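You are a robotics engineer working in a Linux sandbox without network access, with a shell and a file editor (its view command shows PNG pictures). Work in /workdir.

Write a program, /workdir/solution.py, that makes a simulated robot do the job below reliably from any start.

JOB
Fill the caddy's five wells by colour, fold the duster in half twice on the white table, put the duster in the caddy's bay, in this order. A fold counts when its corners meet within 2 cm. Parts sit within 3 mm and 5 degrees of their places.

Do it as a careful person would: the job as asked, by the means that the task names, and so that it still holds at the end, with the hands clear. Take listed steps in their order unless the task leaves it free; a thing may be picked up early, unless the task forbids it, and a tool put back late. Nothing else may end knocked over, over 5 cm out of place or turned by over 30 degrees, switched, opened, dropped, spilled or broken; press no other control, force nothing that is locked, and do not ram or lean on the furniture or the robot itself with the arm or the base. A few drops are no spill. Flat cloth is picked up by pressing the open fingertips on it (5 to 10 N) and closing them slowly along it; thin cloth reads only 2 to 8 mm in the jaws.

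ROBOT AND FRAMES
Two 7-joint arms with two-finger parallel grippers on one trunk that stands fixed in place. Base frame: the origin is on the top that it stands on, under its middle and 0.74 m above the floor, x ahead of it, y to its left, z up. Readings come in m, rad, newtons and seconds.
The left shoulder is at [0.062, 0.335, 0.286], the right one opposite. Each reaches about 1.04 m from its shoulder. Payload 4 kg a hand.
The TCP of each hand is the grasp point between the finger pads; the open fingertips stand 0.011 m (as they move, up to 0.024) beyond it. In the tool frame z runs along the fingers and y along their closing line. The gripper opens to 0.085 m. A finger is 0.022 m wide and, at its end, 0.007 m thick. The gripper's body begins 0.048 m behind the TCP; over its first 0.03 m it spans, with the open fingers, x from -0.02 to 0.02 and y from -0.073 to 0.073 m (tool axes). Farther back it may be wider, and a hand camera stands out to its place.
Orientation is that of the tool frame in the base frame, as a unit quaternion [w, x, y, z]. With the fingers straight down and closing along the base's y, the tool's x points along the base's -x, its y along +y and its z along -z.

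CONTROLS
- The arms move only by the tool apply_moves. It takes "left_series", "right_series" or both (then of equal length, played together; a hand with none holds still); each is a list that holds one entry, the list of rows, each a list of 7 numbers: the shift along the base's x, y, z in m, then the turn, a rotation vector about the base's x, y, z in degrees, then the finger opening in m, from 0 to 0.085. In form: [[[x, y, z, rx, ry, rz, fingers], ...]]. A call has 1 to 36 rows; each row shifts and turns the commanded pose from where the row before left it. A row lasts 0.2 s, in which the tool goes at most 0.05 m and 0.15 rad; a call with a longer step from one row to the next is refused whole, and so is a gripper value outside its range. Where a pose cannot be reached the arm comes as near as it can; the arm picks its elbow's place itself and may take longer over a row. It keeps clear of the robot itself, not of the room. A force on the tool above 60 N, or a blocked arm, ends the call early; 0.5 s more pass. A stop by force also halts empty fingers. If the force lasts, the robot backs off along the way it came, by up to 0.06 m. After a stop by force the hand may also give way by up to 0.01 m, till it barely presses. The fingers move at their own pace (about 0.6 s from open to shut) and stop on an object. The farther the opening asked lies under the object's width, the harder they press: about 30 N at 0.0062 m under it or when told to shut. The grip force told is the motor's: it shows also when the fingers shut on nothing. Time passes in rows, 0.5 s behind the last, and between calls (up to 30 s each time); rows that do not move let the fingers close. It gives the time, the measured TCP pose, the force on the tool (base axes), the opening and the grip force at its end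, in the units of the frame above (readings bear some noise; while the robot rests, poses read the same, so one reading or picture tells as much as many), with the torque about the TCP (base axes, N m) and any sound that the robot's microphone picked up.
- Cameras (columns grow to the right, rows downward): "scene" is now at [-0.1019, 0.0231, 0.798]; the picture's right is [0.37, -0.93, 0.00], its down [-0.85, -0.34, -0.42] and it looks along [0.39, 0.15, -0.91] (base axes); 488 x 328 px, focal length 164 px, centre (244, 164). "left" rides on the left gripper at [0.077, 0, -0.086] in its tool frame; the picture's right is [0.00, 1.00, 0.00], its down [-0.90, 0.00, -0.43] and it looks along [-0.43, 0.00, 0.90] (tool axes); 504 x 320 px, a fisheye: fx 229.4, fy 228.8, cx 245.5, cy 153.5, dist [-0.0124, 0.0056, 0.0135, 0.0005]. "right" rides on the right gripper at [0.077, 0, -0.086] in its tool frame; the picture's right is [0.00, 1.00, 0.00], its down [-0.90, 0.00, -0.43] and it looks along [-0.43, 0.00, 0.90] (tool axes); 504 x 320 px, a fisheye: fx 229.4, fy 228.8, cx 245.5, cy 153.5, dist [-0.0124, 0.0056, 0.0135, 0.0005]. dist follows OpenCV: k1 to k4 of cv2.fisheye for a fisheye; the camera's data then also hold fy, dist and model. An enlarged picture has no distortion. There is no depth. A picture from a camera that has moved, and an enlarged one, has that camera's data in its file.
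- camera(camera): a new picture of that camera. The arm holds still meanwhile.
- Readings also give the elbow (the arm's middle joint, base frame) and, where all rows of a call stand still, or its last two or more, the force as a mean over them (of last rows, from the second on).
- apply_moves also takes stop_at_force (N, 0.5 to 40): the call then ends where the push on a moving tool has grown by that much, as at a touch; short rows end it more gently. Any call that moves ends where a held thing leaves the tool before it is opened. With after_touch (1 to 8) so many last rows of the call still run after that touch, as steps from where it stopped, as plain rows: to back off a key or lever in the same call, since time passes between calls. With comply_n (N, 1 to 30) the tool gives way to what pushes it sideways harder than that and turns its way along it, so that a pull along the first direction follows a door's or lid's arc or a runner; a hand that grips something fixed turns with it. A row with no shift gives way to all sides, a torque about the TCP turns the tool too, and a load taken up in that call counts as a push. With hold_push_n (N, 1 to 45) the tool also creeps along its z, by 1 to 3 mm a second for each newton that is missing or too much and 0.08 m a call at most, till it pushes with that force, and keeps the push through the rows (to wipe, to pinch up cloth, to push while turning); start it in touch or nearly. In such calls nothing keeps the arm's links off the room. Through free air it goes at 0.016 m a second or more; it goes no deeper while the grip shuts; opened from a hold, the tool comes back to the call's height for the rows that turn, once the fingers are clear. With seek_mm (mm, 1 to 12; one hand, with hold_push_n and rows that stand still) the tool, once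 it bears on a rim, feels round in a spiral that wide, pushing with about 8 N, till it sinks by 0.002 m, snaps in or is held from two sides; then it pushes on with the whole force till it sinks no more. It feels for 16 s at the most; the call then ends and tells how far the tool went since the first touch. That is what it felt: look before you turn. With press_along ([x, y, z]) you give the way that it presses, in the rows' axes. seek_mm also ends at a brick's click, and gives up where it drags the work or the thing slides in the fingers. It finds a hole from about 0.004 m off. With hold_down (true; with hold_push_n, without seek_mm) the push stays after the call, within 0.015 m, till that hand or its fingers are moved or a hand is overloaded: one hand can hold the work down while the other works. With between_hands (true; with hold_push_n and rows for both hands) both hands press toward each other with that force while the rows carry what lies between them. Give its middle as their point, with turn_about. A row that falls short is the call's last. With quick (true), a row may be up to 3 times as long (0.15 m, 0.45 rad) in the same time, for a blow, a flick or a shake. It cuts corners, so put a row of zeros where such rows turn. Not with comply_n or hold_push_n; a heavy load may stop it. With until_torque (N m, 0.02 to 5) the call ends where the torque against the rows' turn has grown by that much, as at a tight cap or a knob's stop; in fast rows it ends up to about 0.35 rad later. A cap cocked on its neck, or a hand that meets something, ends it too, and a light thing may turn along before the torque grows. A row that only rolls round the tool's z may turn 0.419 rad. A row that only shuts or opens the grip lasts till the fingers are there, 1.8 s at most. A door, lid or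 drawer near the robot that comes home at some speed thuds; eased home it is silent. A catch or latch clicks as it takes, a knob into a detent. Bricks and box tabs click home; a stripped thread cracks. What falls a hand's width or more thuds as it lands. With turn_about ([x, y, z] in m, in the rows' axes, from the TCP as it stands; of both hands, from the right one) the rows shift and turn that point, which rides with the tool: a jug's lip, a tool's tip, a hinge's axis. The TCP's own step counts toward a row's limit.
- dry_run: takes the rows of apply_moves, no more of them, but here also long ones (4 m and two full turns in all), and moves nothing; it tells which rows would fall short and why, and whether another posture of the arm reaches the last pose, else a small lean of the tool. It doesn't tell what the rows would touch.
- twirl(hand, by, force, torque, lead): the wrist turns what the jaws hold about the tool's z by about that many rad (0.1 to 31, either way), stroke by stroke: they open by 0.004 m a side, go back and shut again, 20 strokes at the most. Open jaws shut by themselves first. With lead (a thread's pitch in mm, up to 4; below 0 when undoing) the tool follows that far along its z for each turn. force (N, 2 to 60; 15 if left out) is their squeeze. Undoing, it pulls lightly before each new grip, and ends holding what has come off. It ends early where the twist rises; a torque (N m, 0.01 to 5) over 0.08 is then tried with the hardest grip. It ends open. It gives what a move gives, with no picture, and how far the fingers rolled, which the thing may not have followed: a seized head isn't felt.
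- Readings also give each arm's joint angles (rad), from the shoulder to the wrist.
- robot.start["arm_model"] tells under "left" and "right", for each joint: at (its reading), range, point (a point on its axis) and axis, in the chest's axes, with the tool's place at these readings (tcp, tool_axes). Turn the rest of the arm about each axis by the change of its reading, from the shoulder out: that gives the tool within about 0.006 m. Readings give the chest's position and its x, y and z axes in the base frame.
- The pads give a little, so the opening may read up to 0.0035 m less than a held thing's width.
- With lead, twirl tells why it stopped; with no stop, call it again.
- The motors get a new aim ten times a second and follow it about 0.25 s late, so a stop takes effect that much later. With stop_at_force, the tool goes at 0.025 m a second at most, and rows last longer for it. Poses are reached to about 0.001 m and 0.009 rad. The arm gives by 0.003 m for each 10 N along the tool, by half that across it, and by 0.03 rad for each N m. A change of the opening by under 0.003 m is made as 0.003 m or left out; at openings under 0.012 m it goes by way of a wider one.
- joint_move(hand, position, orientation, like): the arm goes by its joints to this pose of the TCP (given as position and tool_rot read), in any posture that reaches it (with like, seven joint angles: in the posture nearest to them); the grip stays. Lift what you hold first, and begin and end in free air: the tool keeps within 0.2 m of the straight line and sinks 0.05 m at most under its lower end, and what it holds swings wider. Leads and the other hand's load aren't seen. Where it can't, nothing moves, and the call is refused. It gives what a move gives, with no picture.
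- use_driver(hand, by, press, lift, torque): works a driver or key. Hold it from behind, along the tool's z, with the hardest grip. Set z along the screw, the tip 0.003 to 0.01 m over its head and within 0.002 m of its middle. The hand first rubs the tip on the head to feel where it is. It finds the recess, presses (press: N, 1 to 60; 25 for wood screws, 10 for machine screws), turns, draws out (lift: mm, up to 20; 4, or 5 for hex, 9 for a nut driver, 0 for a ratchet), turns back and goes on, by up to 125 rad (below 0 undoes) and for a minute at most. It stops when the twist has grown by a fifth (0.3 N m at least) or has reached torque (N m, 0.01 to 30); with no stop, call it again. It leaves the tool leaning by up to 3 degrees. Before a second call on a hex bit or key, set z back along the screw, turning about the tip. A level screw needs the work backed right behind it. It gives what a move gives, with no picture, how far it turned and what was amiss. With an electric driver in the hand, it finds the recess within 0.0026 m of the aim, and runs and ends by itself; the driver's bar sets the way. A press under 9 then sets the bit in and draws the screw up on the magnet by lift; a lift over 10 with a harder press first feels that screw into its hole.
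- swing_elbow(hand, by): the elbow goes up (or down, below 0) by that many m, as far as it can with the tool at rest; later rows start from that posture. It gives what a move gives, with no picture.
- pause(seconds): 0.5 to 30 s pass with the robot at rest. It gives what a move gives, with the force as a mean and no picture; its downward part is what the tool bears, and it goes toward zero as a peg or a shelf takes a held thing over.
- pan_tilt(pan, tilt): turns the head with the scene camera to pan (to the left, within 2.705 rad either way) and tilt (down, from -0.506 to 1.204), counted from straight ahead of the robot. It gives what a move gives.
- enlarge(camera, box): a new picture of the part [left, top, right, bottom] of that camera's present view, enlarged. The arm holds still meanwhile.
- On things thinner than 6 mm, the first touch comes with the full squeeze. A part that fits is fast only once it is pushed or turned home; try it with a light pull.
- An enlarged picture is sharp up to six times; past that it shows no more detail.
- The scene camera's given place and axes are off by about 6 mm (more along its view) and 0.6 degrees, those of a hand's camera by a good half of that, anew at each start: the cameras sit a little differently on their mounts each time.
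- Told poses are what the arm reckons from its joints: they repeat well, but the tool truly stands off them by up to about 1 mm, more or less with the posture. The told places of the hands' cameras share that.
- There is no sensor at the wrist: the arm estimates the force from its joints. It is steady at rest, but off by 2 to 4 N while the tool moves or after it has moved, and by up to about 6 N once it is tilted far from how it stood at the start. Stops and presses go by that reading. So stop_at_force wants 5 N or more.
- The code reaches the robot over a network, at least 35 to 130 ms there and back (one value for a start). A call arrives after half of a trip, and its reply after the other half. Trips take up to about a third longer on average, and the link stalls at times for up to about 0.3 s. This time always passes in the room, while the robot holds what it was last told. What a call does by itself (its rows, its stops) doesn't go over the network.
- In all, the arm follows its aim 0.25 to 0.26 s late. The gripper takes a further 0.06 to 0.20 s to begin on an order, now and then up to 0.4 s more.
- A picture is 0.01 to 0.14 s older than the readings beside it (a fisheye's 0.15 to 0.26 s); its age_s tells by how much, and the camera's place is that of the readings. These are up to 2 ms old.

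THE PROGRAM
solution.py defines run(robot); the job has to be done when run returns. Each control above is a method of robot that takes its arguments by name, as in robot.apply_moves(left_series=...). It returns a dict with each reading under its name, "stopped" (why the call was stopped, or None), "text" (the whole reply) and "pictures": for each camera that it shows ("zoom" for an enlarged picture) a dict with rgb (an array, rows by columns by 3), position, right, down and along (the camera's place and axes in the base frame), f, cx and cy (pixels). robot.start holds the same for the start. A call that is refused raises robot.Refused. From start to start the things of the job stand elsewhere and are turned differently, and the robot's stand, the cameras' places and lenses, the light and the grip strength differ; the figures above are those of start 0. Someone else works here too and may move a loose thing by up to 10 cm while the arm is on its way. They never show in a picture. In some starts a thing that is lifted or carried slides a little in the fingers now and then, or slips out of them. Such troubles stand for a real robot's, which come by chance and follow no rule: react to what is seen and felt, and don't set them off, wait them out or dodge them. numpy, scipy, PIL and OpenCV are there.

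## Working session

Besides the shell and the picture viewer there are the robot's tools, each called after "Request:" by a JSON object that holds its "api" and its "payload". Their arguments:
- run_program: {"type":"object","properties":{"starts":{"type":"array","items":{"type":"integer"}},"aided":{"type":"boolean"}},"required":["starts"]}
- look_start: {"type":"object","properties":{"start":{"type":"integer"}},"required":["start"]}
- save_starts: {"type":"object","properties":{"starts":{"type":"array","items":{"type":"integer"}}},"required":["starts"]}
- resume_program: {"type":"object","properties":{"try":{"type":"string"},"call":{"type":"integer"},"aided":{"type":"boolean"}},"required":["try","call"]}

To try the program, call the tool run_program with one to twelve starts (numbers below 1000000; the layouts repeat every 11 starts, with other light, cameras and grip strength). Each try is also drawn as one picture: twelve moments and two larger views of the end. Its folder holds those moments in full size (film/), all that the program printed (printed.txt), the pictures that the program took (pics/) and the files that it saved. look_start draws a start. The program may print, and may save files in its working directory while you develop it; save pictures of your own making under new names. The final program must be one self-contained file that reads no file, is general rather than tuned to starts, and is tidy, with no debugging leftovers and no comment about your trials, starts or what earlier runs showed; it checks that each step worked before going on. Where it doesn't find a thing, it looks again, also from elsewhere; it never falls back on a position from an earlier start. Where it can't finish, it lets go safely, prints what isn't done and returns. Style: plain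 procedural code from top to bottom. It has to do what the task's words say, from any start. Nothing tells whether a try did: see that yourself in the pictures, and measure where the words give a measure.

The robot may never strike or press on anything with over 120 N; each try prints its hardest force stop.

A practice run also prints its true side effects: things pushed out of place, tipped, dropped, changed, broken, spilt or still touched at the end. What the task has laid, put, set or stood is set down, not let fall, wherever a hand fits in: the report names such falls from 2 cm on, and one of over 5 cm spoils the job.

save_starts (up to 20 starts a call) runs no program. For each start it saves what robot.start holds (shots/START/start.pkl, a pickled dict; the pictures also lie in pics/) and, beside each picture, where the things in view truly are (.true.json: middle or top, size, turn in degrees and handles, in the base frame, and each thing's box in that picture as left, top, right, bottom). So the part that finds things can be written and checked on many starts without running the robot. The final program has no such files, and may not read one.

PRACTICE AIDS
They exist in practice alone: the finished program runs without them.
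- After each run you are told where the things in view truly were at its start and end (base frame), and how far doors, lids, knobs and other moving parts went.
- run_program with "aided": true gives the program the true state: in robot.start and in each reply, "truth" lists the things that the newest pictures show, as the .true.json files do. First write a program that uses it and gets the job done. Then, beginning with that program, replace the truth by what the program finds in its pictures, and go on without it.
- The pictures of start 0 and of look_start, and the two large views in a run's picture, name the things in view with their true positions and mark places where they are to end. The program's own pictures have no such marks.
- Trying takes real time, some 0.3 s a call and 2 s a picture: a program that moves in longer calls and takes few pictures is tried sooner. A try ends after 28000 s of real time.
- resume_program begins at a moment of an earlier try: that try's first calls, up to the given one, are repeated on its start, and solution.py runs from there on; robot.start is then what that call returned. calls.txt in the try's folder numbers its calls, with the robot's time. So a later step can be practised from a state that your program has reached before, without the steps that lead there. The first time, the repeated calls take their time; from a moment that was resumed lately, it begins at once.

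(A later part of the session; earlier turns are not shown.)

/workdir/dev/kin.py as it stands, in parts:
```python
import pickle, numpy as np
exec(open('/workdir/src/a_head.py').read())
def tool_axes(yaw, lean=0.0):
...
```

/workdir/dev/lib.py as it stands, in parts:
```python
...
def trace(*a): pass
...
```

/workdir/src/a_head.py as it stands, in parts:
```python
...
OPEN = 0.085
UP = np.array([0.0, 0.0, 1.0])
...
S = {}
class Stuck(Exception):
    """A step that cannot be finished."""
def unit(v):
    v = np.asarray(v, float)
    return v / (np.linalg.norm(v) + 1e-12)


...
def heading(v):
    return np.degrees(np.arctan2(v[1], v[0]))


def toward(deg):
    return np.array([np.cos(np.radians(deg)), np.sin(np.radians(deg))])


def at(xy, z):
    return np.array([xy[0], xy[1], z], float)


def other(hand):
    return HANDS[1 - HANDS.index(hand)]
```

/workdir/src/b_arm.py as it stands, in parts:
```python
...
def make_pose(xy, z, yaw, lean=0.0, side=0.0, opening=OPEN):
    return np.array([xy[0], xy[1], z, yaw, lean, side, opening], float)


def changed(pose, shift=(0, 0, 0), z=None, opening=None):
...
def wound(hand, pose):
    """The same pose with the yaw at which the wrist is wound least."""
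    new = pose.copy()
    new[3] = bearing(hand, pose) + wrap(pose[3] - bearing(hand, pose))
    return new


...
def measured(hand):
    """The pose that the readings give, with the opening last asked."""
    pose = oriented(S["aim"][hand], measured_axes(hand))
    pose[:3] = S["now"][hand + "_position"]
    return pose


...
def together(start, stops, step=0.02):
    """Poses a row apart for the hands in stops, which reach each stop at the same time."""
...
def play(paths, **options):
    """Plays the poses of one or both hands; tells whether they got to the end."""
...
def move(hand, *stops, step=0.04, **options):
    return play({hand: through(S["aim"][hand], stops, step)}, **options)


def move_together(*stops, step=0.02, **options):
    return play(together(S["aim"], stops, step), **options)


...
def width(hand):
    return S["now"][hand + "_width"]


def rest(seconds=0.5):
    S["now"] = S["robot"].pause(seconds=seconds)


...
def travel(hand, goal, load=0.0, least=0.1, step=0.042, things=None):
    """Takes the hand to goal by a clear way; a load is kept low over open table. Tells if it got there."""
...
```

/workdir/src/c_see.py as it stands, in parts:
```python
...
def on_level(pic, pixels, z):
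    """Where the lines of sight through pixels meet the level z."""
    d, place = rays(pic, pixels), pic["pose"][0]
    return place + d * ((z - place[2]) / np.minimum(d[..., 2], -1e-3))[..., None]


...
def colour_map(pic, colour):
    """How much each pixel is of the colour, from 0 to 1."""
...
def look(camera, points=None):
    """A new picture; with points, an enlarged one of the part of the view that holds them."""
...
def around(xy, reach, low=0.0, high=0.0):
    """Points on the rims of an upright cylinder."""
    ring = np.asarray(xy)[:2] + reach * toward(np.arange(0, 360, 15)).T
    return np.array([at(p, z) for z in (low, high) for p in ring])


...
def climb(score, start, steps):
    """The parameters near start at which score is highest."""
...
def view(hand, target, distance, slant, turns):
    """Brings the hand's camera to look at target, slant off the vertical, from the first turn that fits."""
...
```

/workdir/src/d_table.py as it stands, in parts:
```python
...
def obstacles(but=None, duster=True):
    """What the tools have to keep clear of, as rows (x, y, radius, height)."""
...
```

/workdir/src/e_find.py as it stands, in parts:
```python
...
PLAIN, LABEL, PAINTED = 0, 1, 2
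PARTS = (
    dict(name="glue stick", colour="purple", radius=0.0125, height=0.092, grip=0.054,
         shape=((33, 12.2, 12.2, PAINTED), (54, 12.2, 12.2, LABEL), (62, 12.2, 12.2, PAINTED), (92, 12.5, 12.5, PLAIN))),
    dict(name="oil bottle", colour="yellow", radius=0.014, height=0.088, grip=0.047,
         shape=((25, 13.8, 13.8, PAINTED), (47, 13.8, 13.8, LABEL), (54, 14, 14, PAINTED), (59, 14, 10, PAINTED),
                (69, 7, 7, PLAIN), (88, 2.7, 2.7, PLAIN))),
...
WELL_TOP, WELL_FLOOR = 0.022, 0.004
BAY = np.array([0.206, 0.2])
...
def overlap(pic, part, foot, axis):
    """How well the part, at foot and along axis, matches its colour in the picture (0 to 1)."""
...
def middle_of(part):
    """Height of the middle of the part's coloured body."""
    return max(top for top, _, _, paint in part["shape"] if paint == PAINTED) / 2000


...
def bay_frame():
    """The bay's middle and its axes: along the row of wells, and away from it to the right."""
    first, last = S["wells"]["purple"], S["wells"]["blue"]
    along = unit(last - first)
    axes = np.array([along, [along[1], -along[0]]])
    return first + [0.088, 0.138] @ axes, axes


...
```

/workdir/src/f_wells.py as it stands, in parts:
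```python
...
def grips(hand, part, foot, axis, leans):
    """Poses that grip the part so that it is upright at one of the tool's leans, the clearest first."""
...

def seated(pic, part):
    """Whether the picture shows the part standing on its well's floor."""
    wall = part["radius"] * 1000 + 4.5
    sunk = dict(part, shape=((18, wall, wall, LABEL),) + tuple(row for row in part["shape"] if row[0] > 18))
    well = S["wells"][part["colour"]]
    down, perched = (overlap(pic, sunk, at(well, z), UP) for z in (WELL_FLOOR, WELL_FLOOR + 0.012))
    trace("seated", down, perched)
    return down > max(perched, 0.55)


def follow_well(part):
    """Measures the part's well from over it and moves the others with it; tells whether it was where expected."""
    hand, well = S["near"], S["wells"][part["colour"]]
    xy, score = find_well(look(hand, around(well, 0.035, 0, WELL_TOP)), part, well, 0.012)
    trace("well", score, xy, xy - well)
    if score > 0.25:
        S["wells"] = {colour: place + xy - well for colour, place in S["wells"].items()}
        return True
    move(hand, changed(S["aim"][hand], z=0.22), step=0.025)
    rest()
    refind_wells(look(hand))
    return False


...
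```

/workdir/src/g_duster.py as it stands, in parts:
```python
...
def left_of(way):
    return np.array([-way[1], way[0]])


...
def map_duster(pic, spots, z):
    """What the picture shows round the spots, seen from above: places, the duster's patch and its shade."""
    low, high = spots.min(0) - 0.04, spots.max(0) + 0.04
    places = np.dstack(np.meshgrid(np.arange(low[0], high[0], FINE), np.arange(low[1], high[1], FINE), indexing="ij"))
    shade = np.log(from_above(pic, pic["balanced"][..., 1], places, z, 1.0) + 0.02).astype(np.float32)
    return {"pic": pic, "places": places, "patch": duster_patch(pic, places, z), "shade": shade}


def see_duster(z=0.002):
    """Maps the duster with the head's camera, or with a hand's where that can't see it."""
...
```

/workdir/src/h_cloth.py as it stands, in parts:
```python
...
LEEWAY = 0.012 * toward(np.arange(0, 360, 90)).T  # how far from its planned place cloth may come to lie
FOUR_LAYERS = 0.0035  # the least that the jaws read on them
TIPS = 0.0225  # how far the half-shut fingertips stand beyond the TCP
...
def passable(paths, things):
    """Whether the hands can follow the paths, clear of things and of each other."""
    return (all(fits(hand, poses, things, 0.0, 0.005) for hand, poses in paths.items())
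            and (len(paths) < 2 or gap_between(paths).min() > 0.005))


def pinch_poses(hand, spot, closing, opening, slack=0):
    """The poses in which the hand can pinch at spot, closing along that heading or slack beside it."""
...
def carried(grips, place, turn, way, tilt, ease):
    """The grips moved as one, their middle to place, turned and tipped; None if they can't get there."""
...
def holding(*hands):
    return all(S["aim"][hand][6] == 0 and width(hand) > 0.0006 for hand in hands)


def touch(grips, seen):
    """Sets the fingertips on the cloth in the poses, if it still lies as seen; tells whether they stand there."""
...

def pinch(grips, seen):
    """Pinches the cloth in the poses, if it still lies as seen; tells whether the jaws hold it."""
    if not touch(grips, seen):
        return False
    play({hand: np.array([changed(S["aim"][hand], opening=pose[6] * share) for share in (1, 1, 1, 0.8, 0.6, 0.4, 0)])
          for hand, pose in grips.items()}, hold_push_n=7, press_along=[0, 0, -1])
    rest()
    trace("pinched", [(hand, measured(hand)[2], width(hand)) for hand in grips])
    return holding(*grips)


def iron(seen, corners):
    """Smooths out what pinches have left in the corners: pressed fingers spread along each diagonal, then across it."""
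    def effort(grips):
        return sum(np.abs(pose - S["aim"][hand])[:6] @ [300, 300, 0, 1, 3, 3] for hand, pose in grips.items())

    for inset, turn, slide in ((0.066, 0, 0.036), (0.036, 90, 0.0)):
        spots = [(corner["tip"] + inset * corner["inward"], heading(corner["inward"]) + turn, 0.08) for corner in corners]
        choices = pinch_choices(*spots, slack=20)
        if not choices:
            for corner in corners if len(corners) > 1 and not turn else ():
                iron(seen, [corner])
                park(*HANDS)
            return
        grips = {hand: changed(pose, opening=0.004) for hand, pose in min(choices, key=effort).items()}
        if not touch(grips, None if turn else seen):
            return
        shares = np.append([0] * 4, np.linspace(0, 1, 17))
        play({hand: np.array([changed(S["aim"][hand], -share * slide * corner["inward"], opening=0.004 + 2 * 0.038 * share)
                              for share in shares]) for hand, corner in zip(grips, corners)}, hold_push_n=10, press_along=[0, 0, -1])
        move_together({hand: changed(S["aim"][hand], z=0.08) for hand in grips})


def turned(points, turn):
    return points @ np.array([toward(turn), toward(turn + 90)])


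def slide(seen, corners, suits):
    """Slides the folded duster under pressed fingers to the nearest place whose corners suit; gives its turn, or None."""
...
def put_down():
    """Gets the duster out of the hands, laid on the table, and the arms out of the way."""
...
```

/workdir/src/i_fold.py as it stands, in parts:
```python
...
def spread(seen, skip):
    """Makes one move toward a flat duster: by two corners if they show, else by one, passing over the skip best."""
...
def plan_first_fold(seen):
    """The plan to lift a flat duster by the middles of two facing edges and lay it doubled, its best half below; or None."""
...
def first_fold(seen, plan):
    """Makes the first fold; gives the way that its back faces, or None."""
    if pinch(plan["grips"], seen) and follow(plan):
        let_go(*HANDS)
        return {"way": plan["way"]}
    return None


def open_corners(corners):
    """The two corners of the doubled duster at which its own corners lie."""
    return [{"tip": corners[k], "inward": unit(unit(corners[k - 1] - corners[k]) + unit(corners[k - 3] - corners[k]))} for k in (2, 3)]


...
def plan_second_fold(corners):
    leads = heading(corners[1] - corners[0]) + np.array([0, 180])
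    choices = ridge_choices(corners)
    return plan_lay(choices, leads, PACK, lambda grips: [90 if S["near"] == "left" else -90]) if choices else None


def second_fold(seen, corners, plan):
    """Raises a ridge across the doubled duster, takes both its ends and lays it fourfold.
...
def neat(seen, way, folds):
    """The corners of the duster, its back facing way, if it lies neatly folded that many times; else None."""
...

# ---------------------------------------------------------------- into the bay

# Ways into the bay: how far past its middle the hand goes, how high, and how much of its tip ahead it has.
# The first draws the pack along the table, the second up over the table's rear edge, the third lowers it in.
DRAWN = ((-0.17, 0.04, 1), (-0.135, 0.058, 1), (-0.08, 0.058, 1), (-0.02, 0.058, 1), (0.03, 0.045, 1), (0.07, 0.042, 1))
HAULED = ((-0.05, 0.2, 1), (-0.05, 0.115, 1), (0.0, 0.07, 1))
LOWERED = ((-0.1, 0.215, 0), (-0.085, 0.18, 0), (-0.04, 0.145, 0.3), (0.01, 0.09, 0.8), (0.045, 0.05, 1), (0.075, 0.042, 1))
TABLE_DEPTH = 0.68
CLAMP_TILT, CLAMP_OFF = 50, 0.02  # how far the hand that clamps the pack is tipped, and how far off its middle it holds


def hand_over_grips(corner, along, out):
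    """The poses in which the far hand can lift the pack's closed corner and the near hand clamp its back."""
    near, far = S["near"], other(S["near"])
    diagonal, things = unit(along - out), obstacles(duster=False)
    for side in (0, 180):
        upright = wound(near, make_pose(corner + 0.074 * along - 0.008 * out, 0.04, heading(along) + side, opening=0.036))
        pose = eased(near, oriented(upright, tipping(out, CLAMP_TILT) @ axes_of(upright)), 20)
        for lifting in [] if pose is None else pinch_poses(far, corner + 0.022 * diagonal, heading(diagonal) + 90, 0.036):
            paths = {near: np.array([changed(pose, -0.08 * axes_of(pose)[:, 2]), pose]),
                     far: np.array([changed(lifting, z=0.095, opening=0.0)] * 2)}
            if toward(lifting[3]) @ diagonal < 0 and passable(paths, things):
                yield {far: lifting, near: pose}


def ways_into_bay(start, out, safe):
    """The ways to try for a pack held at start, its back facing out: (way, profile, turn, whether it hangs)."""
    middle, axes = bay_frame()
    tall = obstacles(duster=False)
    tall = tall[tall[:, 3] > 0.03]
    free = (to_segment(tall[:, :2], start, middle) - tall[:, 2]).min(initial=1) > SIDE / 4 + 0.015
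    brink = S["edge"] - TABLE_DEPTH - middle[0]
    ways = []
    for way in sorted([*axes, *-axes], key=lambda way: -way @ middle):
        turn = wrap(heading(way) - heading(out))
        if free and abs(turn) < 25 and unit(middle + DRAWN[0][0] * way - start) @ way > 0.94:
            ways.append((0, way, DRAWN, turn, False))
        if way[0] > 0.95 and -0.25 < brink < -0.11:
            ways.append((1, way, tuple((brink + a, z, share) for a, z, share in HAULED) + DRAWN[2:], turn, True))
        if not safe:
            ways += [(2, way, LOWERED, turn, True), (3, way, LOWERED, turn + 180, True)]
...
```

View /workdir/pics/m.png

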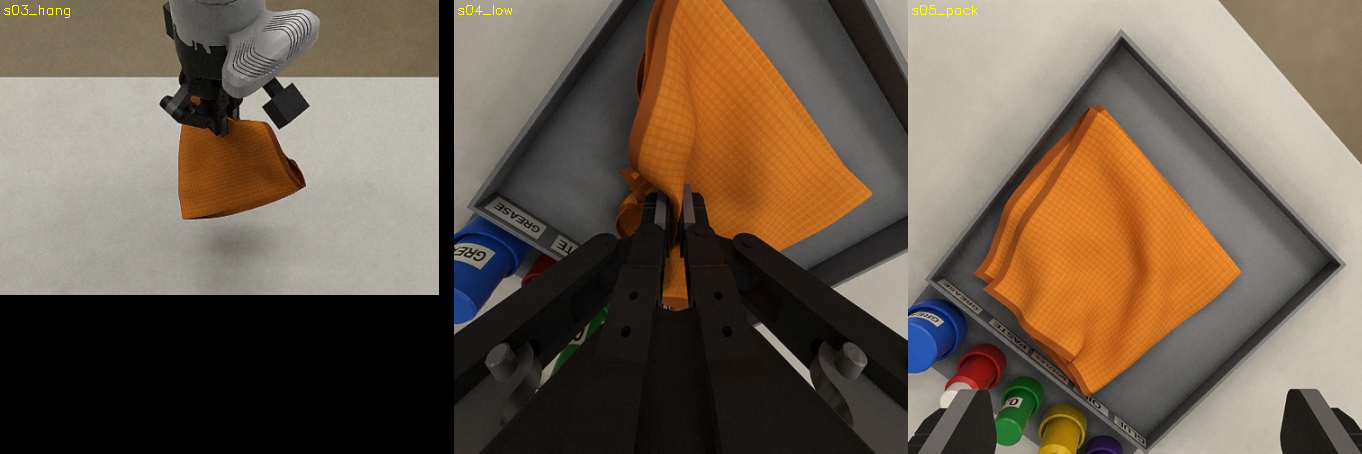

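```bash
cd /workdir; cat src/e_find.py
```

```text
# ---------------------------------------------------------------- finding the parts and their wells

# A part's shape is a stack of sections (top, lower radius, upper radius, paint), in mm. A label
# covers only one side of its section. grip is the height at which the part is taken.
PLAIN, LABEL, PAINTED = 0, 1, 2
PARTS = (
    dict(name="glue stick", colour="purple", radius=0.0125, height=0.092, grip=0.054,
         shape=((33, 12.2, 12.2, PAINTED), (54, 12.2, 12.2, LABEL), (62, 12.2, 12.2, PAINTED), (92, 12.5, 12.5, PLAIN))),
    dict(name="oil bottle", colour="yellow", radius=0.014, height=0.088, grip=0.047,
         shape=((25, 13.8, 13.8, PAINTED), (47, 13.8, 13.8, LABEL), (54, 14, 14, PAINTED), (59, 14, 10, PAINTED),
                (69, 7, 7, PLAIN), (88, 2.7, 2.7, PLAIN))),
    dict(name="nozzle tube", colour="green", radius=0.011, height=0.062, grip=0.049,
         shape=((27, 10.4, 10.4, PAINTED), (44, 10.4, 10.4, LABEL), (47, 10.4, 10.4, PAINTED), (61.5, 11, 11, PAINTED))),
    dict(name="paste bottle", colour="red", radius=0.012, height=0.070, grip=0.047,
         shape=((25, 12, 12, PAINTED), (47, 12, 12, LABEL), (53, 12, 12, PAINTED), (56, 12, 10, PAINTED), (70, 9, 9, PLAIN))),
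    dict(name="grease pot", colour="blue", radius=0.0185, height=0.050, grip=0.046,
         shape=((15, 17.8, 17.8, PAINTED), (31, 17.8, 17.8, LABEL), (49.5, 18.5, 18.5, PAINTED))),
)
WELL_TOP, WELL_FLOOR = 0.022, 0.004
BAY = np.array([0.206, 0.2])
CIRCLE = toward(np.arange(0, 360, 10)).T


def rim_likeness(pic, part, places):
    """For a square of places, how much the picture looks like the rim of the part's well round each."""
    bright = colour_map(pic, part["colour"]) * pic["hsv"][..., 2]
    bright = bright / (np.percentile(bright[bright > 0.03], 90) if (bright > 0.03).any() else 1.0)
    cell = places[1, 0, 0] - places[0, 0, 0]
    size = int(0.028 / cell)
    distance = np.hypot(*np.mgrid[-size:size + 1, -size:size + 1]) * cell
    rings = [np.exp(-((distance - part["radius"] - 0.003 - off) / max(cell, 0.0008)) ** 2) for off in (0, -0.0032, 0.0032)]
    kernel = sum(weight * ring / ring.sum() for ring, weight in zip(rings, (1, -0.5, -0.5)))
    return cv2.filter2D(from_above(pic, bright, places, WELL_TOP), -1, kernel)


def find_well(pic, part, middle, reach):
    """Middle of the rim of the part's well near middle, and how clearly it shows."""
    for half, cell in ((reach, 0.001 if reach < 0.2 else 0.002), (0.003, 0.00025)):
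        places = square(middle, half + 0.028, cell)
        near = np.abs(places - middle).max(2) <= half
        likeness = np.where(near, rim_likeness(pic, part, places), -1)
        middle = places.reshape(-1, 2)[np.argmax(likeness)]
    return middle, likeness.max()


def refind_wells(pic):
    """Finds the row of wells again, shifted and turned as a whole; tells whether it showed."""
    middle = np.mean(list(S["wells"].values()), axis=0)
    places = square(middle, 0.24, 0.002)
    maps = {part["colour"]: np.clip(rim_likeness(pic, part, places), 0, 0.4) for part in PARTS}
    best = (0.0, None)
    for turn in np.arange(-30, 30.1, 1.0):
        turning = np.array([toward(turn), toward(turn + 90)])
        arms = {colour: (xy - middle) @ turning for colour, xy in S["wells"].items()}
        total = sum(ndimage.shift(maps[colour], -arm / 0.002, order=1) for colour, arm in arms.items())
        if total.max() > best[0]:
            best = total.max(), {colour: places.reshape(-1, 2)[np.argmax(total)] + arm for colour, arm in arms.items()}
    trace("refind", best)
    if best[0] > 0.5:
        S["wells"] = best[1]
    return best[0] > 0.5


def find_row(pic, middle, reach):
    """The five wells, if the picture shows them in a row."""
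    found = {part["colour"]: find_well(pic, part, middle, reach) for part in PARTS}
    places = np.array([xy for xy, _ in found.values()])
    spread = np.linalg.svd(places - places.mean(0), compute_uv=False)
    if min(score for _, score in found.values()) > 0.12 and spread[0] < 0.2 and spread[1] < 0.012:
        return {colour: xy for colour, (xy, _) in found.items()}
    return None


def locate_caddy():
    """Finds the wells and picks the arm that works at them."""
    for places in ([None], [(0.15, 0.55), (0.35, 0.55), (0.0, 0.62), (0.25, 0.7)]):
        for place, hand in itertools.product(places, HANDS):
            s = np.array([1, 1 if hand == "left" else -1])
            if place is None or view(hand, at(place * s, 0), 0.48, 5, (0, 40, -40)):
                wells = find_row(look(hand), np.array([0.17, 0.55]) * s, 0.32)
                if wells:
                    S["near"], S["wells"] = hand, wells
                    return
    raise Stuck("the caddy's wells were not found")


def calibrate_on_wells():
    """Looks at the wells from three sides, which gives their places and the hand camera's mount."""
    hand = S["near"]
    middle = at(np.mean(list(S["wells"].values()), axis=0), WELL_TOP)
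    sightings = []
    for distance, slant, turns in ((0.3, 10, (-75, -55, -35)), (0.3, 10, (75, 55, 35)), (0.24, 40, (10, 30, -10))):
        if any(view(hand, middle, distance + farther, slant, turns) for farther in (0.0, 0.08, 0.16)):
            pic = look(hand, [around(xy, 0.035, 0, WELL_TOP) for xy in S["wells"].values()])
            for part in PARTS:
                xy, score = find_well(pic, part, S["wells"][part["colour"]], 0.13)
                if score > 0.25:
                    sightings.append((pic, project(pic, at(xy, WELL_TOP)), part["colour"], WELL_TOP, None))
    S["wells"].update(calibrate(hand, sightings))


def outlines(pic, part, foot, axis):
    """The part's sections as the picture would show them, (outline, paint), the farthest first."""
    across = unit(np.cross(axis, [1, 0, 0] if abs(axis[0]) < 0.8 else [0, 1, 0]))
    rim = CIRCLE @ [across, np.cross(axis, across)]
    shape = np.array(part["shape"], float)
    tops = shape[:, 0] / 1000
    levels = np.column_stack([np.append(0.0005, tops[:-1]), tops])
    points = foot + levels[..., None, None] * axis + shape[:, 1:3, None, None] / 1000 * rim
    pixels = np.clip(project(pic, points), -2000, 2000).reshape(len(shape), -1, 2).astype(np.float32)
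    eye = (pic["pose"][0] - foot) @ axis
    order = np.argsort(-np.abs(np.clip(eye, levels[:, 0], levels[:, 1]) - eye))
    return [(cv2.convexHull(pixels[k])[:, 0], int(shape[k, 3])) for k in order]


def overlap(pic, part, foot, axis):
    """How well the part, at foot and along axis, matches its colour in the picture (0 to 1)."""
    sections = outlines(pic, part, foot, axis)
    pixels = np.vstack([outline for outline, paint in sections if paint != PLAIN])
    margin = 3 + 0.12 * np.ptp(pixels, axis=0).max()
    low = np.clip(pixels.min(0) - margin, 0, None).astype(int)
    high = np.minimum(pixels.max(0) + margin, pic["rgb"].shape[1::-1]).astype(int)
    if (high - low).min() < 3:
        return 0.0
    fine = 6 if (high - low).max() < 50 else 3 if (high - low).max() < 150 else 1
    model = np.zeros((*((high - low)[::-1] * fine), 3), np.uint8)
    for outline, paint in sections:
        corners = np.round(((outline - low + 0.5) * fine - 0.5) * 16).astype(np.int32)
        cv2.fillConvexPoly(model, corners, (255 * (paint == PAINTED), 255 * (paint == LABEL), 0), 8, 4)
    model = cv2.resize(model, tuple(int(n) for n in high - low), interpolation=cv2.INTER_AREA) / np.float32(255)
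    seen = colour_map(pic, part["colour"])[low[1]:high[1], low[0]:high[0]]
    painted, allowed = model[..., 0], model[..., 0] + model[..., 1]
    wrong = np.maximum(painted - seen, 0).sum() + np.maximum(seen - allowed, 0).sum()
    right = np.minimum(painted, seen).sum()
    return right / (right + wrong + 1.0)


def middle_of(part):
    """Height of the middle of the part's coloured body."""
    return max(top for top, _, _, paint in part["shape"] if paint == PAINTED) / 2000


def placed(part, middle, turn=0.0, tilt=0.0):
    """Foot and axis of the part with its body's middle at middle, tilted toward the heading turn."""
    axis = at(toward(turn) * np.sin(np.radians(tilt)), np.cos(np.radians(tilt)))
    return np.asarray(middle) - axis * middle_of(part), axis


def upright(axis):
    return axis[2] > 0.97


def bay_frame():
    """The bay's middle and its axes: along the row of wells, and away from it to the right."""
    first, last = S["wells"]["purple"], S["wells"]["blue"]
    along = unit(last - first)
    axes = np.array([along, [along[1], -along[0]]])
    return first + [0.088, 0.138] @ axes, axes


def bay_walls():
    middle, axes = bay_frame()
    steps = np.linspace(-1, 1, 27)
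    spots = np.array([spot for t in steps for spot in ((t, -1), (t, 1), (-1, t), (1, t))]) * (BAY / 2 + 0.0025)
    return [[*xy, 0.003, WELL_TOP] for xy in middle + spots @ axes]


def ground(xy):
    """Height of what a part stands on at xy: the table or the floor of the caddy's bay."""
    middle, axes = bay_frame()
    return WELL_FLOOR if np.all(np.abs(axes @ (xy[:2] - middle)) < BAY / 2) else 0.0


def fit_lying(pics, part, middle):
    """The best match of the part lying flat at middle's height: (x, y, z, heading of its top) and the score."""
    def match(u):
        return np.mean([overlap(pic, part, *placed(part, at(u, middle[2]), u[2], 90)) for pic in pics])

    turn = max(range(0, 180, 15), key=lambda a: match([*middle[:2], a]))
    u, score = max((climb(match, [*middle[:2], a], [0.005, 0.005, 8]) for a in (turn, turn + 180)), key=lambda fit: fit[1])
    return [*u[:2], middle[2], u[2]], score


def find_part(pic, part, middle, reach):
    """The best match of the part, standing or lying, near middle: (score, foot, axis)."""
    colour = part["colour"]
    seen = ndimage.binary_closing(colour_map(pic, colour) > 0.5, iterations=2)
    _, _, stats, centres = cv2.connectedComponentsWithStats(seen.astype(np.uint8))
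    best = (0.0, None, None)
    for index in 1 + np.argsort(-stats[1:, cv2.CC_STAT_AREA])[:12]:
        xy = on_level(pic, centres[index], middle_of(part))[:2]
        full = max(cv2.contourArea(outline) for outline, _ in outlines(pic, part, at(xy, 0), UP))
        ruled_out = any(np.linalg.norm(xy - place) < 0.022 for place in [S["wells"][colour]] + S["ruled out"])
        if ruled_out or np.linalg.norm(xy - middle[:2]) > reach or not 0.15 < stats[index, cv2.CC_STAT_AREA] / (full + 1) < 5:
            continue
        level = ground(xy)
        xy, score = climb(lambda u: overlap(pic, part, at(u, level), UP), xy, [0.004, 0.004])
        best = max(best, (score, at(xy, level), UP), key=lambda match: match[0])
        if score < 0.8:
            u, score = fit_lying([pic], part, on_level(pic, centres[index], level + part["radius"]))
            best = max(best, (score - 0.08, *placed(part, u[:3], u[3], 90)), key=lambda match: match[0])
    return best


def note_parts(pic, middle, reach, but=None):
    """Notes the loose parts that the picture shows."""
    for part in PARTS:
        if part["colour"] not in S["filled"] and part["colour"] != but:
            score, foot, axis = find_part(pic, part, middle, reach)
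            trace("survey", pic["camera"], part["colour"], score, foot, axis)
            if score > (0.6 if part["colour"] in S["loose"] else 0.42):
                S["loose"][part["colour"]] = foot, axis


def survey(wanted):
    """Looks where the loose parts and the duster are, from more places until the wanted ones are found."""
    def found():
        return all(part["colour"] in S["loose"] or part["colour"] in S["filled"] for part in wanted)

    middle = np.array([0.22, 0.0])
    for aside in (False, True):
        if aside:
            park(*HANDS)
        pic = look("scene", [[x, y, 0] for x in (-0.04, 0.52) for y in (-0.36, 0.36)])
        note_heap(pic)
        note_parts(pic, middle, 0.4)
        if found():
            return
    places = [(0.13, 0.0), bay_frame()[0], (0.3, 0.25), (0.3, -0.25), (0.4, 0.0), (0.0, 0.15), (0.0, -0.15)]
    for hand in (S["near"], other(S["near"])):
        for place in places:
            if view(hand, at(place, 0), 0.33, 25, (0, 40, -40, 80, -80, 120, -120)):
                note_parts(look(hand), np.array(place), 0.3)
                if found():
                    break
        park(hand)
        if found():
            return


def study_fallen(part):
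    """Measures from two sides how a part lies that is not upright; tells whether that went well."""
    colour = part["colour"]
    foot, axis = S["loose"][colour]
    middle = foot + axis * middle_of(part)
    hand, pics, sights = S["near"], [], []
    for turns in ((-50, -80, -20, -110), (50, 80, 20, 110), (0, 130, -130)):
        if len(pics) < 2 and any(view(hand, middle, distance, 30, turns) for distance in (0.2, 0.3)):
            score, foot, axis = find_part(look(hand), part, middle, 0.15)
            if score > 0.25:
                middle = foot + axis * middle_of(part)
                pics.append(look(hand, around(middle, 0.06, 0, 0.06)))
                sights.append((pics[-1]["pose"][0], unit(middle - pics[-1]["pose"][0])))
    if len(pics) < 2:
        return False
    planes = [np.eye(3) - np.outer(way, way) for _, way in sights]
    crossing = np.linalg.solve(sum(planes), sum(plane @ eye for plane, (eye, _) in zip(planes, sights)))

    def match(u):
        return np.mean([overlap(pic, part, *placed(part, u[:3], u[3], u[4])) for pic in pics])

    flat, score = fit_lying(pics, part, at(middle, ground(middle) + part["radius"]))
    matches = [([*flat, 90], score + 0.03)]
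    if score < 0.88:
        for tilt in (5, 35, 65, 90):
            turn = max(range(0, 360, 20), key=lambda a: match([*crossing, a, tilt]))
            for start in ([*crossing, turn, tilt], [*crossing, turn + 180, 180 - max(tilt, 70)]):
                matches.append(climb(match, start, [0.005, 0.005, 0.005, 8, 8]))
    u, score = max(matches, key=lambda fit: fit[1])
    trace("fallen", colour, matches[0], u, score)
    S["loose"][colour] = placed(part, u[:3], u[3], u[4])
    return score > 0.55


def calibrate_on_parts():
    """Corrects the other two cameras by the standing parts, as the near hand's camera measures them."""
    middle = at(np.mean([foot for foot, _ in S["loose"].values()], axis=0), 0)
    places = {}
    for camera in (S["near"], "scene", other(S["near"])):
        if camera == "scene":
            park(*HANDS)
        elif not any(view(camera, middle, distance, 15, (0, 30, -30, 60, -60)) for distance in (0.38, 0.3, 0.45)):
            continue
        sightings = []
        for part in PARTS:
            colour = part["colour"]
            if colour in S["loose"] and (camera == S["near"] or colour in places):
                foot = S["loose"][colour][0]
                pic = look(camera, around(foot, 0.06, 0, 0.07))
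                score, foot, axis = find_part(pic, part, foot, 0.04)
                trace("landmark", camera, colour, score, foot)
                if score > 0.7 and upright(axis) and camera == S["near"]:
                    places[colour], S["loose"][colour] = foot[:2], (foot, axis)
                elif score > 0.7 and upright(axis):
                    sightings.append((pic, project(pic, foot + UP * middle_of(part)), colour, middle_of(part), places[colour]))
        if sightings:
            calibrate(camera, sightings)
            trace("mount", camera, S["mount"][camera])
```

```bash
cd /workdir; python3 - <<'E'
p='src/i_fold.py'; s=open(p).read()
s=s[:s.index('# ---------------------------------------------------------------- into the bay')]
s+='''# ---------------------------------------------------------------- into the bay

# The hand's way along a diagonal of the bay: how far past its middle, how high, and how far it is tipped ahead.
INTO_BAY = ((-0.11, 0.2, 0), (-0.11, 0.155, 0), (-0.075, 0.125, 0), (-0.025, 0.09, -10), (-0.003, 0.072, -25),
            (-0.002, 0.05, -25), (0.005, 0.04, 0))


def stops_in_bay(pose, out):
    """The way and the stops by which the hand, holding the pack in pose with its free corners toward out, lays it in the bay."""
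    hand, (middle, (along, away)) = S["near"], bay_frame()
    for way in (unit(along - away), unit(-along - away), unit(along + away), unit(away - along)):
        turn = wound(hand, make_pose(middle, 0.1, pose[3] + heading(way) - heading(out)))[3] - pose[3]
        upright = {hand: make_pose(pose, pose[2], pose[3])}
        stops = [carried(upright, at(middle + ahead * way, z), turn, way, tilt, 30) for ahead, z, tilt in INTO_BAY]
        if None not in stops:
            opened = {hand: changed(stops[-1][hand], OPEN / 2 * way, z=0.06, opening=OPEN)}
            if passable(together(stops[0], stops[1:]), obstacles(duster=False)) and passable(together(stops[-1], [opened]), obstacles(duster=False)):
                return way, stops
    return None, None


def plan_into_bay(corners, closed):
    """The pinch through all four layers, just inside the pack's free corners, from which it can be laid in the bay; or None."""
    tip = corners[closed - 2]
    out = unit(tip - corners[closed])
    options = []
    for pose in pinch_poses(S["near"], tip - 0.068 * out, heading(out), 0.08):
        way, stops = stops_in_bay(pose, out)
        if stops:
            last = stops[-1][S["near"]]
            options.append((abs(last[3] - pose[3]) + 3 * abs(last[4]) + 200 * (way @ bay_frame()[1][1] > 0), {"pose": pose, "out": out}))
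    return min(options, key=lambda option: option[0])[1] if options else None


def unpinch(hand, out):
    """Sets the pinch down and spreads it flat again: the finger on the side of out draws away from the other."""
    move(hand, changed(S["aim"][hand], z=0.01), step=0.004, stop_at_force=5)
    spread_fingers({hand: OPEN / 2 * out}, OPEN, 8)


def put_in_bay(seen, plan):
    """Carries the pack by its free corners to the bay and lays it in; gives the way that they face, or None."""
    hand, out = S["near"], plan["out"]
    if not pinch({hand: plan["pose"]}, seen, push=10):
        return None
    held = S["aim"][hand]
    move(hand, changed(held, -0.005 * out, z=0.06), step=0.012)
    rest(1.0)
    trace("raised", width(hand))
    if width(hand) < EIGHT_LAYERS:
        move(hand, changed(held, z=0.04), step=0.012)
        unpinch(hand, out)
        return None
    move_together(carried({hand: held}, at(held[:2] - 0.06 * out, 0.2), 0, out, 0, 30), step=0.015)
    for _ in range(3):
        (way, stops), before, things = stops_in_bay(plan["pose"], out), bay_frame()[0], obstacles(duster=False)
        things[:, 2] += 0.07 * (things[:, 3] < 0.5)
        if not (stops and holding(hand) and travel(hand, stops[0][hand], load=0.16, least=0.2, step=0.025, things=things)):
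            return None
        rest()
        trace("over the bay", way, width(hand), stops[-1][hand])
        if not follow_caddy(look(hand)) or np.linalg.norm(bay_frame()[0] - before) < 0.005:
            break
    if not (holding(hand) and move_together(*stops[1:], step=0.015)):
        return None
    unpinch(hand, way)
    return {"way": way}


def lies_in_bay(way):
    """Whether the duster lies folded within the bay's walls, its free corners toward way."""
    hand = S["near"]
    if not any(view(hand, at(bay_frame()[0], 0), distance, 10, (0, 30, -30, 60, -60)) for distance in (0.33, 0.42)):
        raise Stuck("the duster can't be checked in the bay")
    follow_caddy(look(hand))
    middle, axes = bay_frame()
    seen = map_duster(look(hand, around(middle, 0.15)), around(middle, 0.12)[:, :2], 0.012)
    inside = np.all(np.abs((seen["places"][seen["patch"]] - middle) @ axes.T) < BAY / 2 + 0.005, axis=1)
    trace("in bay", inside.mean(), (seen["places"][seen["patch"]].mean(0) - middle) @ [way, left_of(way)])
    neat(seen, way, 2)
    return True


def fold_duster():
    S["heap"] = np.zeros((0, 4))
    folds, laid, spreads, ironed = 0, None, 0, False
    for _ in range(30):
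        put_down()
        seen = see_duster(0.002 + 0.003 * folds)
        corners = neat(seen, laid["way"], folds) if folds else None
        if corners is None:
            folds, plan = 0, plan_first_fold(seen)
            if plan is None:
                spread(seen, spreads // 4)
                spreads, ironed = spreads + 1, False
                continue
        else:
            planner = plan_second_fold if folds == 1 else lambda tips: plan_into_bay(tips, laid["closed"])
            plan = planner(corners)
            if plan is None:
                turn = slide(seen, corners, ridge_choices if folds == 1 else planner)
                if turn is None:
                    raise Stuck("the arms have no room to go on with the folded duster")
                laid["way"] = turned(laid["way"], turn)
                continue
        rough = [] if ironed or folds == 2 else open_corners(corners) if folds else plan["below"]
        if rough:
            iron(seen, rough)
            ironed = True
            continue
        done = first_fold(seen, plan) if folds == 0 else second_fold(seen, corners, plan) if folds == 1 else put_in_bay(seen, plan)
        if done:
            folds, laid, ironed = folds + 1, done, False
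        if folds == 3 and lies_in_bay(laid["way"]):
            put_down()
            return
    raise Stuck("the duster is not folded and in the bay")


'''
s=s.replace('lambda grips: [90 if S["near"] == "left" else -90])','lambda grips: [90, -90])')
open(p,'w').write(s)

p='src/h_cloth.py'; s=open(p).read()
old=s[s.index('def pinch(grips, seen):'):s.index('def iron(')]
s=s.replace(old,'''def pinch(grips, seen, push=7):
    """Pinches the cloth in the poses, if it still lies as seen; tells whether the jaws hold it."""
    if not touch(grips, seen):
        return False
    wide = max(pose[6] for pose in grips.values())
    openings = [wide, wide, *np.arange(wide, 0.015, -0.008), 0]
    play({hand: np.array([changed(S["aim"][hand], opening=opening) for opening in openings]) for hand in grips},
         hold_push_n=push, press_along=[0, 0, -1])
    rest()
    trace("pinched", [(hand, measured(hand)[2], width(hand)) for hand in grips])
    return holding(*grips)


def spread_fingers(shifts, opening, push):
    """Opens the pressed fingers on the cloth while the hands shift, and lifts them off."""
    shares = np.append([0] * 4, np.linspace(0, 1, 17))
    play({hand: np.array([changed(S["aim"][hand], share * shift, opening=max(S["aim"][hand][6], share * opening)) for share in shares])
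          for hand, shift in shifts.items()}, hold_push_n=push, press_along=[0, 0, -1])
    move_together({hand: changed(S["aim"][hand], z=0.08) for hand in shifts})


''')
old=s[s.index('        shares = np.append([0] * 4, np.linspace(0, 1, 17))\n        play({hand: np.array([changed(S["aim"][hand], -share'):s.index('def turned(')]
s=s.replace(old,'''        spread_fingers({hand: -slide * corner["inward"] for hand, corner in zip(grips, corners)}, 0.08, 10)


''')
s=s.replace('''def turned(points, turn):
    return points @ np.array([toward(turn), toward(turn + 90)])


''','')
s=s.replace('FOUR_LAYERS = 0.0035  # the least that the jaws read on them','FOUR_LAYERS, EIGHT_LAYERS = 0.0035, 0.0046  # the least that the jaws read on them')
open(p,'w').write(s)

p='src/a_head.py'; s=open(p).read()
s=s.replace('''def at(xy, z):''','''def turned(points, turn):
    return points @ np.array([toward(turn), toward(turn + 90)])


def at(xy, z):''')
open(p,'w').write(s)

p='src/f_wells.py'; s=open(p).read()
old=s[s.index('def seated(pic, part):'):s.index('def follow_well(part):')]
s=s.replace(old,'''def match_in_well(pic, part, well, z=WELL_FLOOR):
    wall = part["radius"] * 1000 + 4.5
    sunk = dict(part, shape=((18, wall, wall, LABEL),) + tuple(row for row in part["shape"] if row[0] > 18))
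    return overlap(pic, sunk, at(well, z), UP)


def seated(pic, part):
    """Whether the picture shows the part standing on its well's floor."""
    down, perched = (match_in_well(pic, part, S["wells"][part["colour"]], z) for z in (WELL_FLOOR, WELL_FLOOR + 0.012))
    trace("seated", down, perched)
    return down > max(perched, 0.55)


def follow_caddy(pic):
    """Measures anew where the filled caddy stands, by the parts in its wells; tells whether they showed."""
    wells = np.array([S["wells"][part["colour"]] for part in PARTS])
    middle = wells.mean(0)

    def moved(u):
        return middle + u[:2] + turned(wells - middle, u[2])

    def match(u):
        return np.mean(sorted(match_in_well(pic, part, well) for part, well in zip(PARTS, moved(u)))[2:])

    starts = [np.zeros(3)]
    if match(starts[0]) > 0.55:
        trace("caddy stays", match(starts[0]))
        return True
    for part, well in zip(PARTS, wells):
        _, _, stats, centres = cv2.connectedComponentsWithStats((colour_map(pic, part["colour"]) > 0.5).astype(np.uint8))
        for index in 1 + np.argsort(-stats[1:, cv2.CC_STAT_AREA])[:2]:
            xy = on_level(pic, centres[index], middle_of(part))[:2]
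            starts += [np.append(xy - middle - turned(well - middle, turn), turn) for turn in range(-30, 31, 5)]
    u, score = climb(match, max(starts, key=match), [0.003, 0.003, 1.5])
    trace("caddy", match(starts[0]), u, score)
    if score > 0.55:
        S["wells"] = {part["colour"]: well for part, well in zip(PARTS, moved(u))}
    return score > 0.55


''')
open(p,'w').write(s)
p='src/e_find.py'; s=open(p).read()
s=s.replace('''        turning = np.array([toward(turn), toward(turn + 90)])
        arms = {colour: (xy - middle) @ turning for colour, xy in S["wells"].items()}''','''        arms = {colour: turned(xy - middle, turn) for colour, xy in S["wells"].items()}''')
open(p,'w').write(s)
E
cat dev/lib.py; cat > /tmp/q.py <<'E'
import sys; sys.path.insert(0,'/workdir/dev')
exec(open('/workdir/dev/lib.py').read())
E
cat /tmp/r2.py | head -30
```

```text
import json,glob,pickle,os,sys
for f in sorted(glob.glob('/workdir/src/*.py')): exec(compile(open(f).read(),f,'exec'))
def reset():
    S['mount']={c:np.zeros(6) for c in ('left','right','scene')}; S['white']={}
reset()
def load(png,camera=None):
    j=json.load(open(png[:-4]+'.json')); j['rgb']=cv2.imread(png)[:,:,::-1].copy()
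    camera=camera or ('scene' if j['position'][2]>0.75 else 'left')
    return prepare(j,camera)
def save(name,im):
    if im.dtype!=np.uint8: im=(np.clip(im,0,1)*255).astype(np.uint8)
    cv2.imwrite('/workdir/pics/'+name+'.png',im[:,:,::-1] if im.ndim==3 else im)
def grid(ims,cols):
    H=max(i.shape[0] for i in ims);W=max(i.shape[1] for i in ims)
    cols=min(cols,len(ims));rows=(len(ims)+cols-1)//cols
    m=np.zeros((rows*H,cols*W,3),np.uint8)
    for k,i in enumerate(ims):
        if i.dtype!=np.uint8: i=(np.clip(i,0,1)*255).astype(np.uint8)
        if i.ndim==2: i=np.dstack([i]*3)
        r,c=divmod(k,cols);m[r*H:r*H+i.shape[0],c*W:c*W+i.shape[1]]=i
    return m
def trace(*a): pass
def loadpk(f):
    tag,pic,t,white=pickle.load(open(f,'rb'))
    S['white'][pic['camera']]=white; pose=pic['pose']
    p=prepare({k:v for k,v in pic.items() if k not in HUES},pic['camera']); p['pose']=pose; return p,t
exec(open('/workdir/dev/lib.py').read())
np.set_printoptions(precision=3,suppress=True,linewidth=200)
for f in sys.argv[1:]:
    d=pickle.load(open('/workdir/runs/'+f+'/end.pkl','rb')); S.clear(); S.update(d); S["heap"]=np.zeros((0,4))
    print(f,S['near'],S['edge'],bay_frame()[0],S['leaflet']); things=obstacles(duster=False)
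    ys=np.arange(0.21,-0.22,-0.06)
    print("ridge grips, w1 = 180 | 0 | 90 | -90; y from +.21 to -.21")
    for x in np.arange(0.45,0.14,-0.05):
        row=[]
        for w1 in (180,0,90,-90):
            t=''
            for y in ys:
                way=toward(w1); m=np.array([x,y]); r=-left_of(way)
                corners=np.array([m+way*0.0775+r*0.155,m+way*0.0775-r*0.155,m-way*0.0775-r*0.155,m-way*0.0775+r*0.155])
                k=0
                for i,hand in enumerate(HANDS):
                    pinching, lifted, taking, level = ridge_grips(hand, corners)
                    k+=(i+1)*passable({hand: np.array([pinching, lifted, lifted]), other(hand): np.array([changed(level, z=0.15), taking, level])}, things)
                t+='.LR2'[k]
            row.append(t)
        print('%.2f'%x,' | '.join(row))
    for chir in (1,-1):
        print("hand-over, along = %s of out; out = 180|135|90|45|0|-45|-90|-135 (spine middle)"%('right' if chir>0 else 'left'))
        for x in np.arange(0.5,0.14,-0.05):
            row=[]
            for o in (180,135,90,45,0,-45,-90,-135):
                t=''
                for y in ys:
                    out=toward(o); along=-chir*left_of(out); c=np.array([x,y])-0.0775*along
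                    t+='.' if not list(hand_over_grips(c,along,out)) else 'S' if plan_into_bay(c,along,out,True) else 'u' if plan_into_bay(c,along,out,False) else 'h'
```

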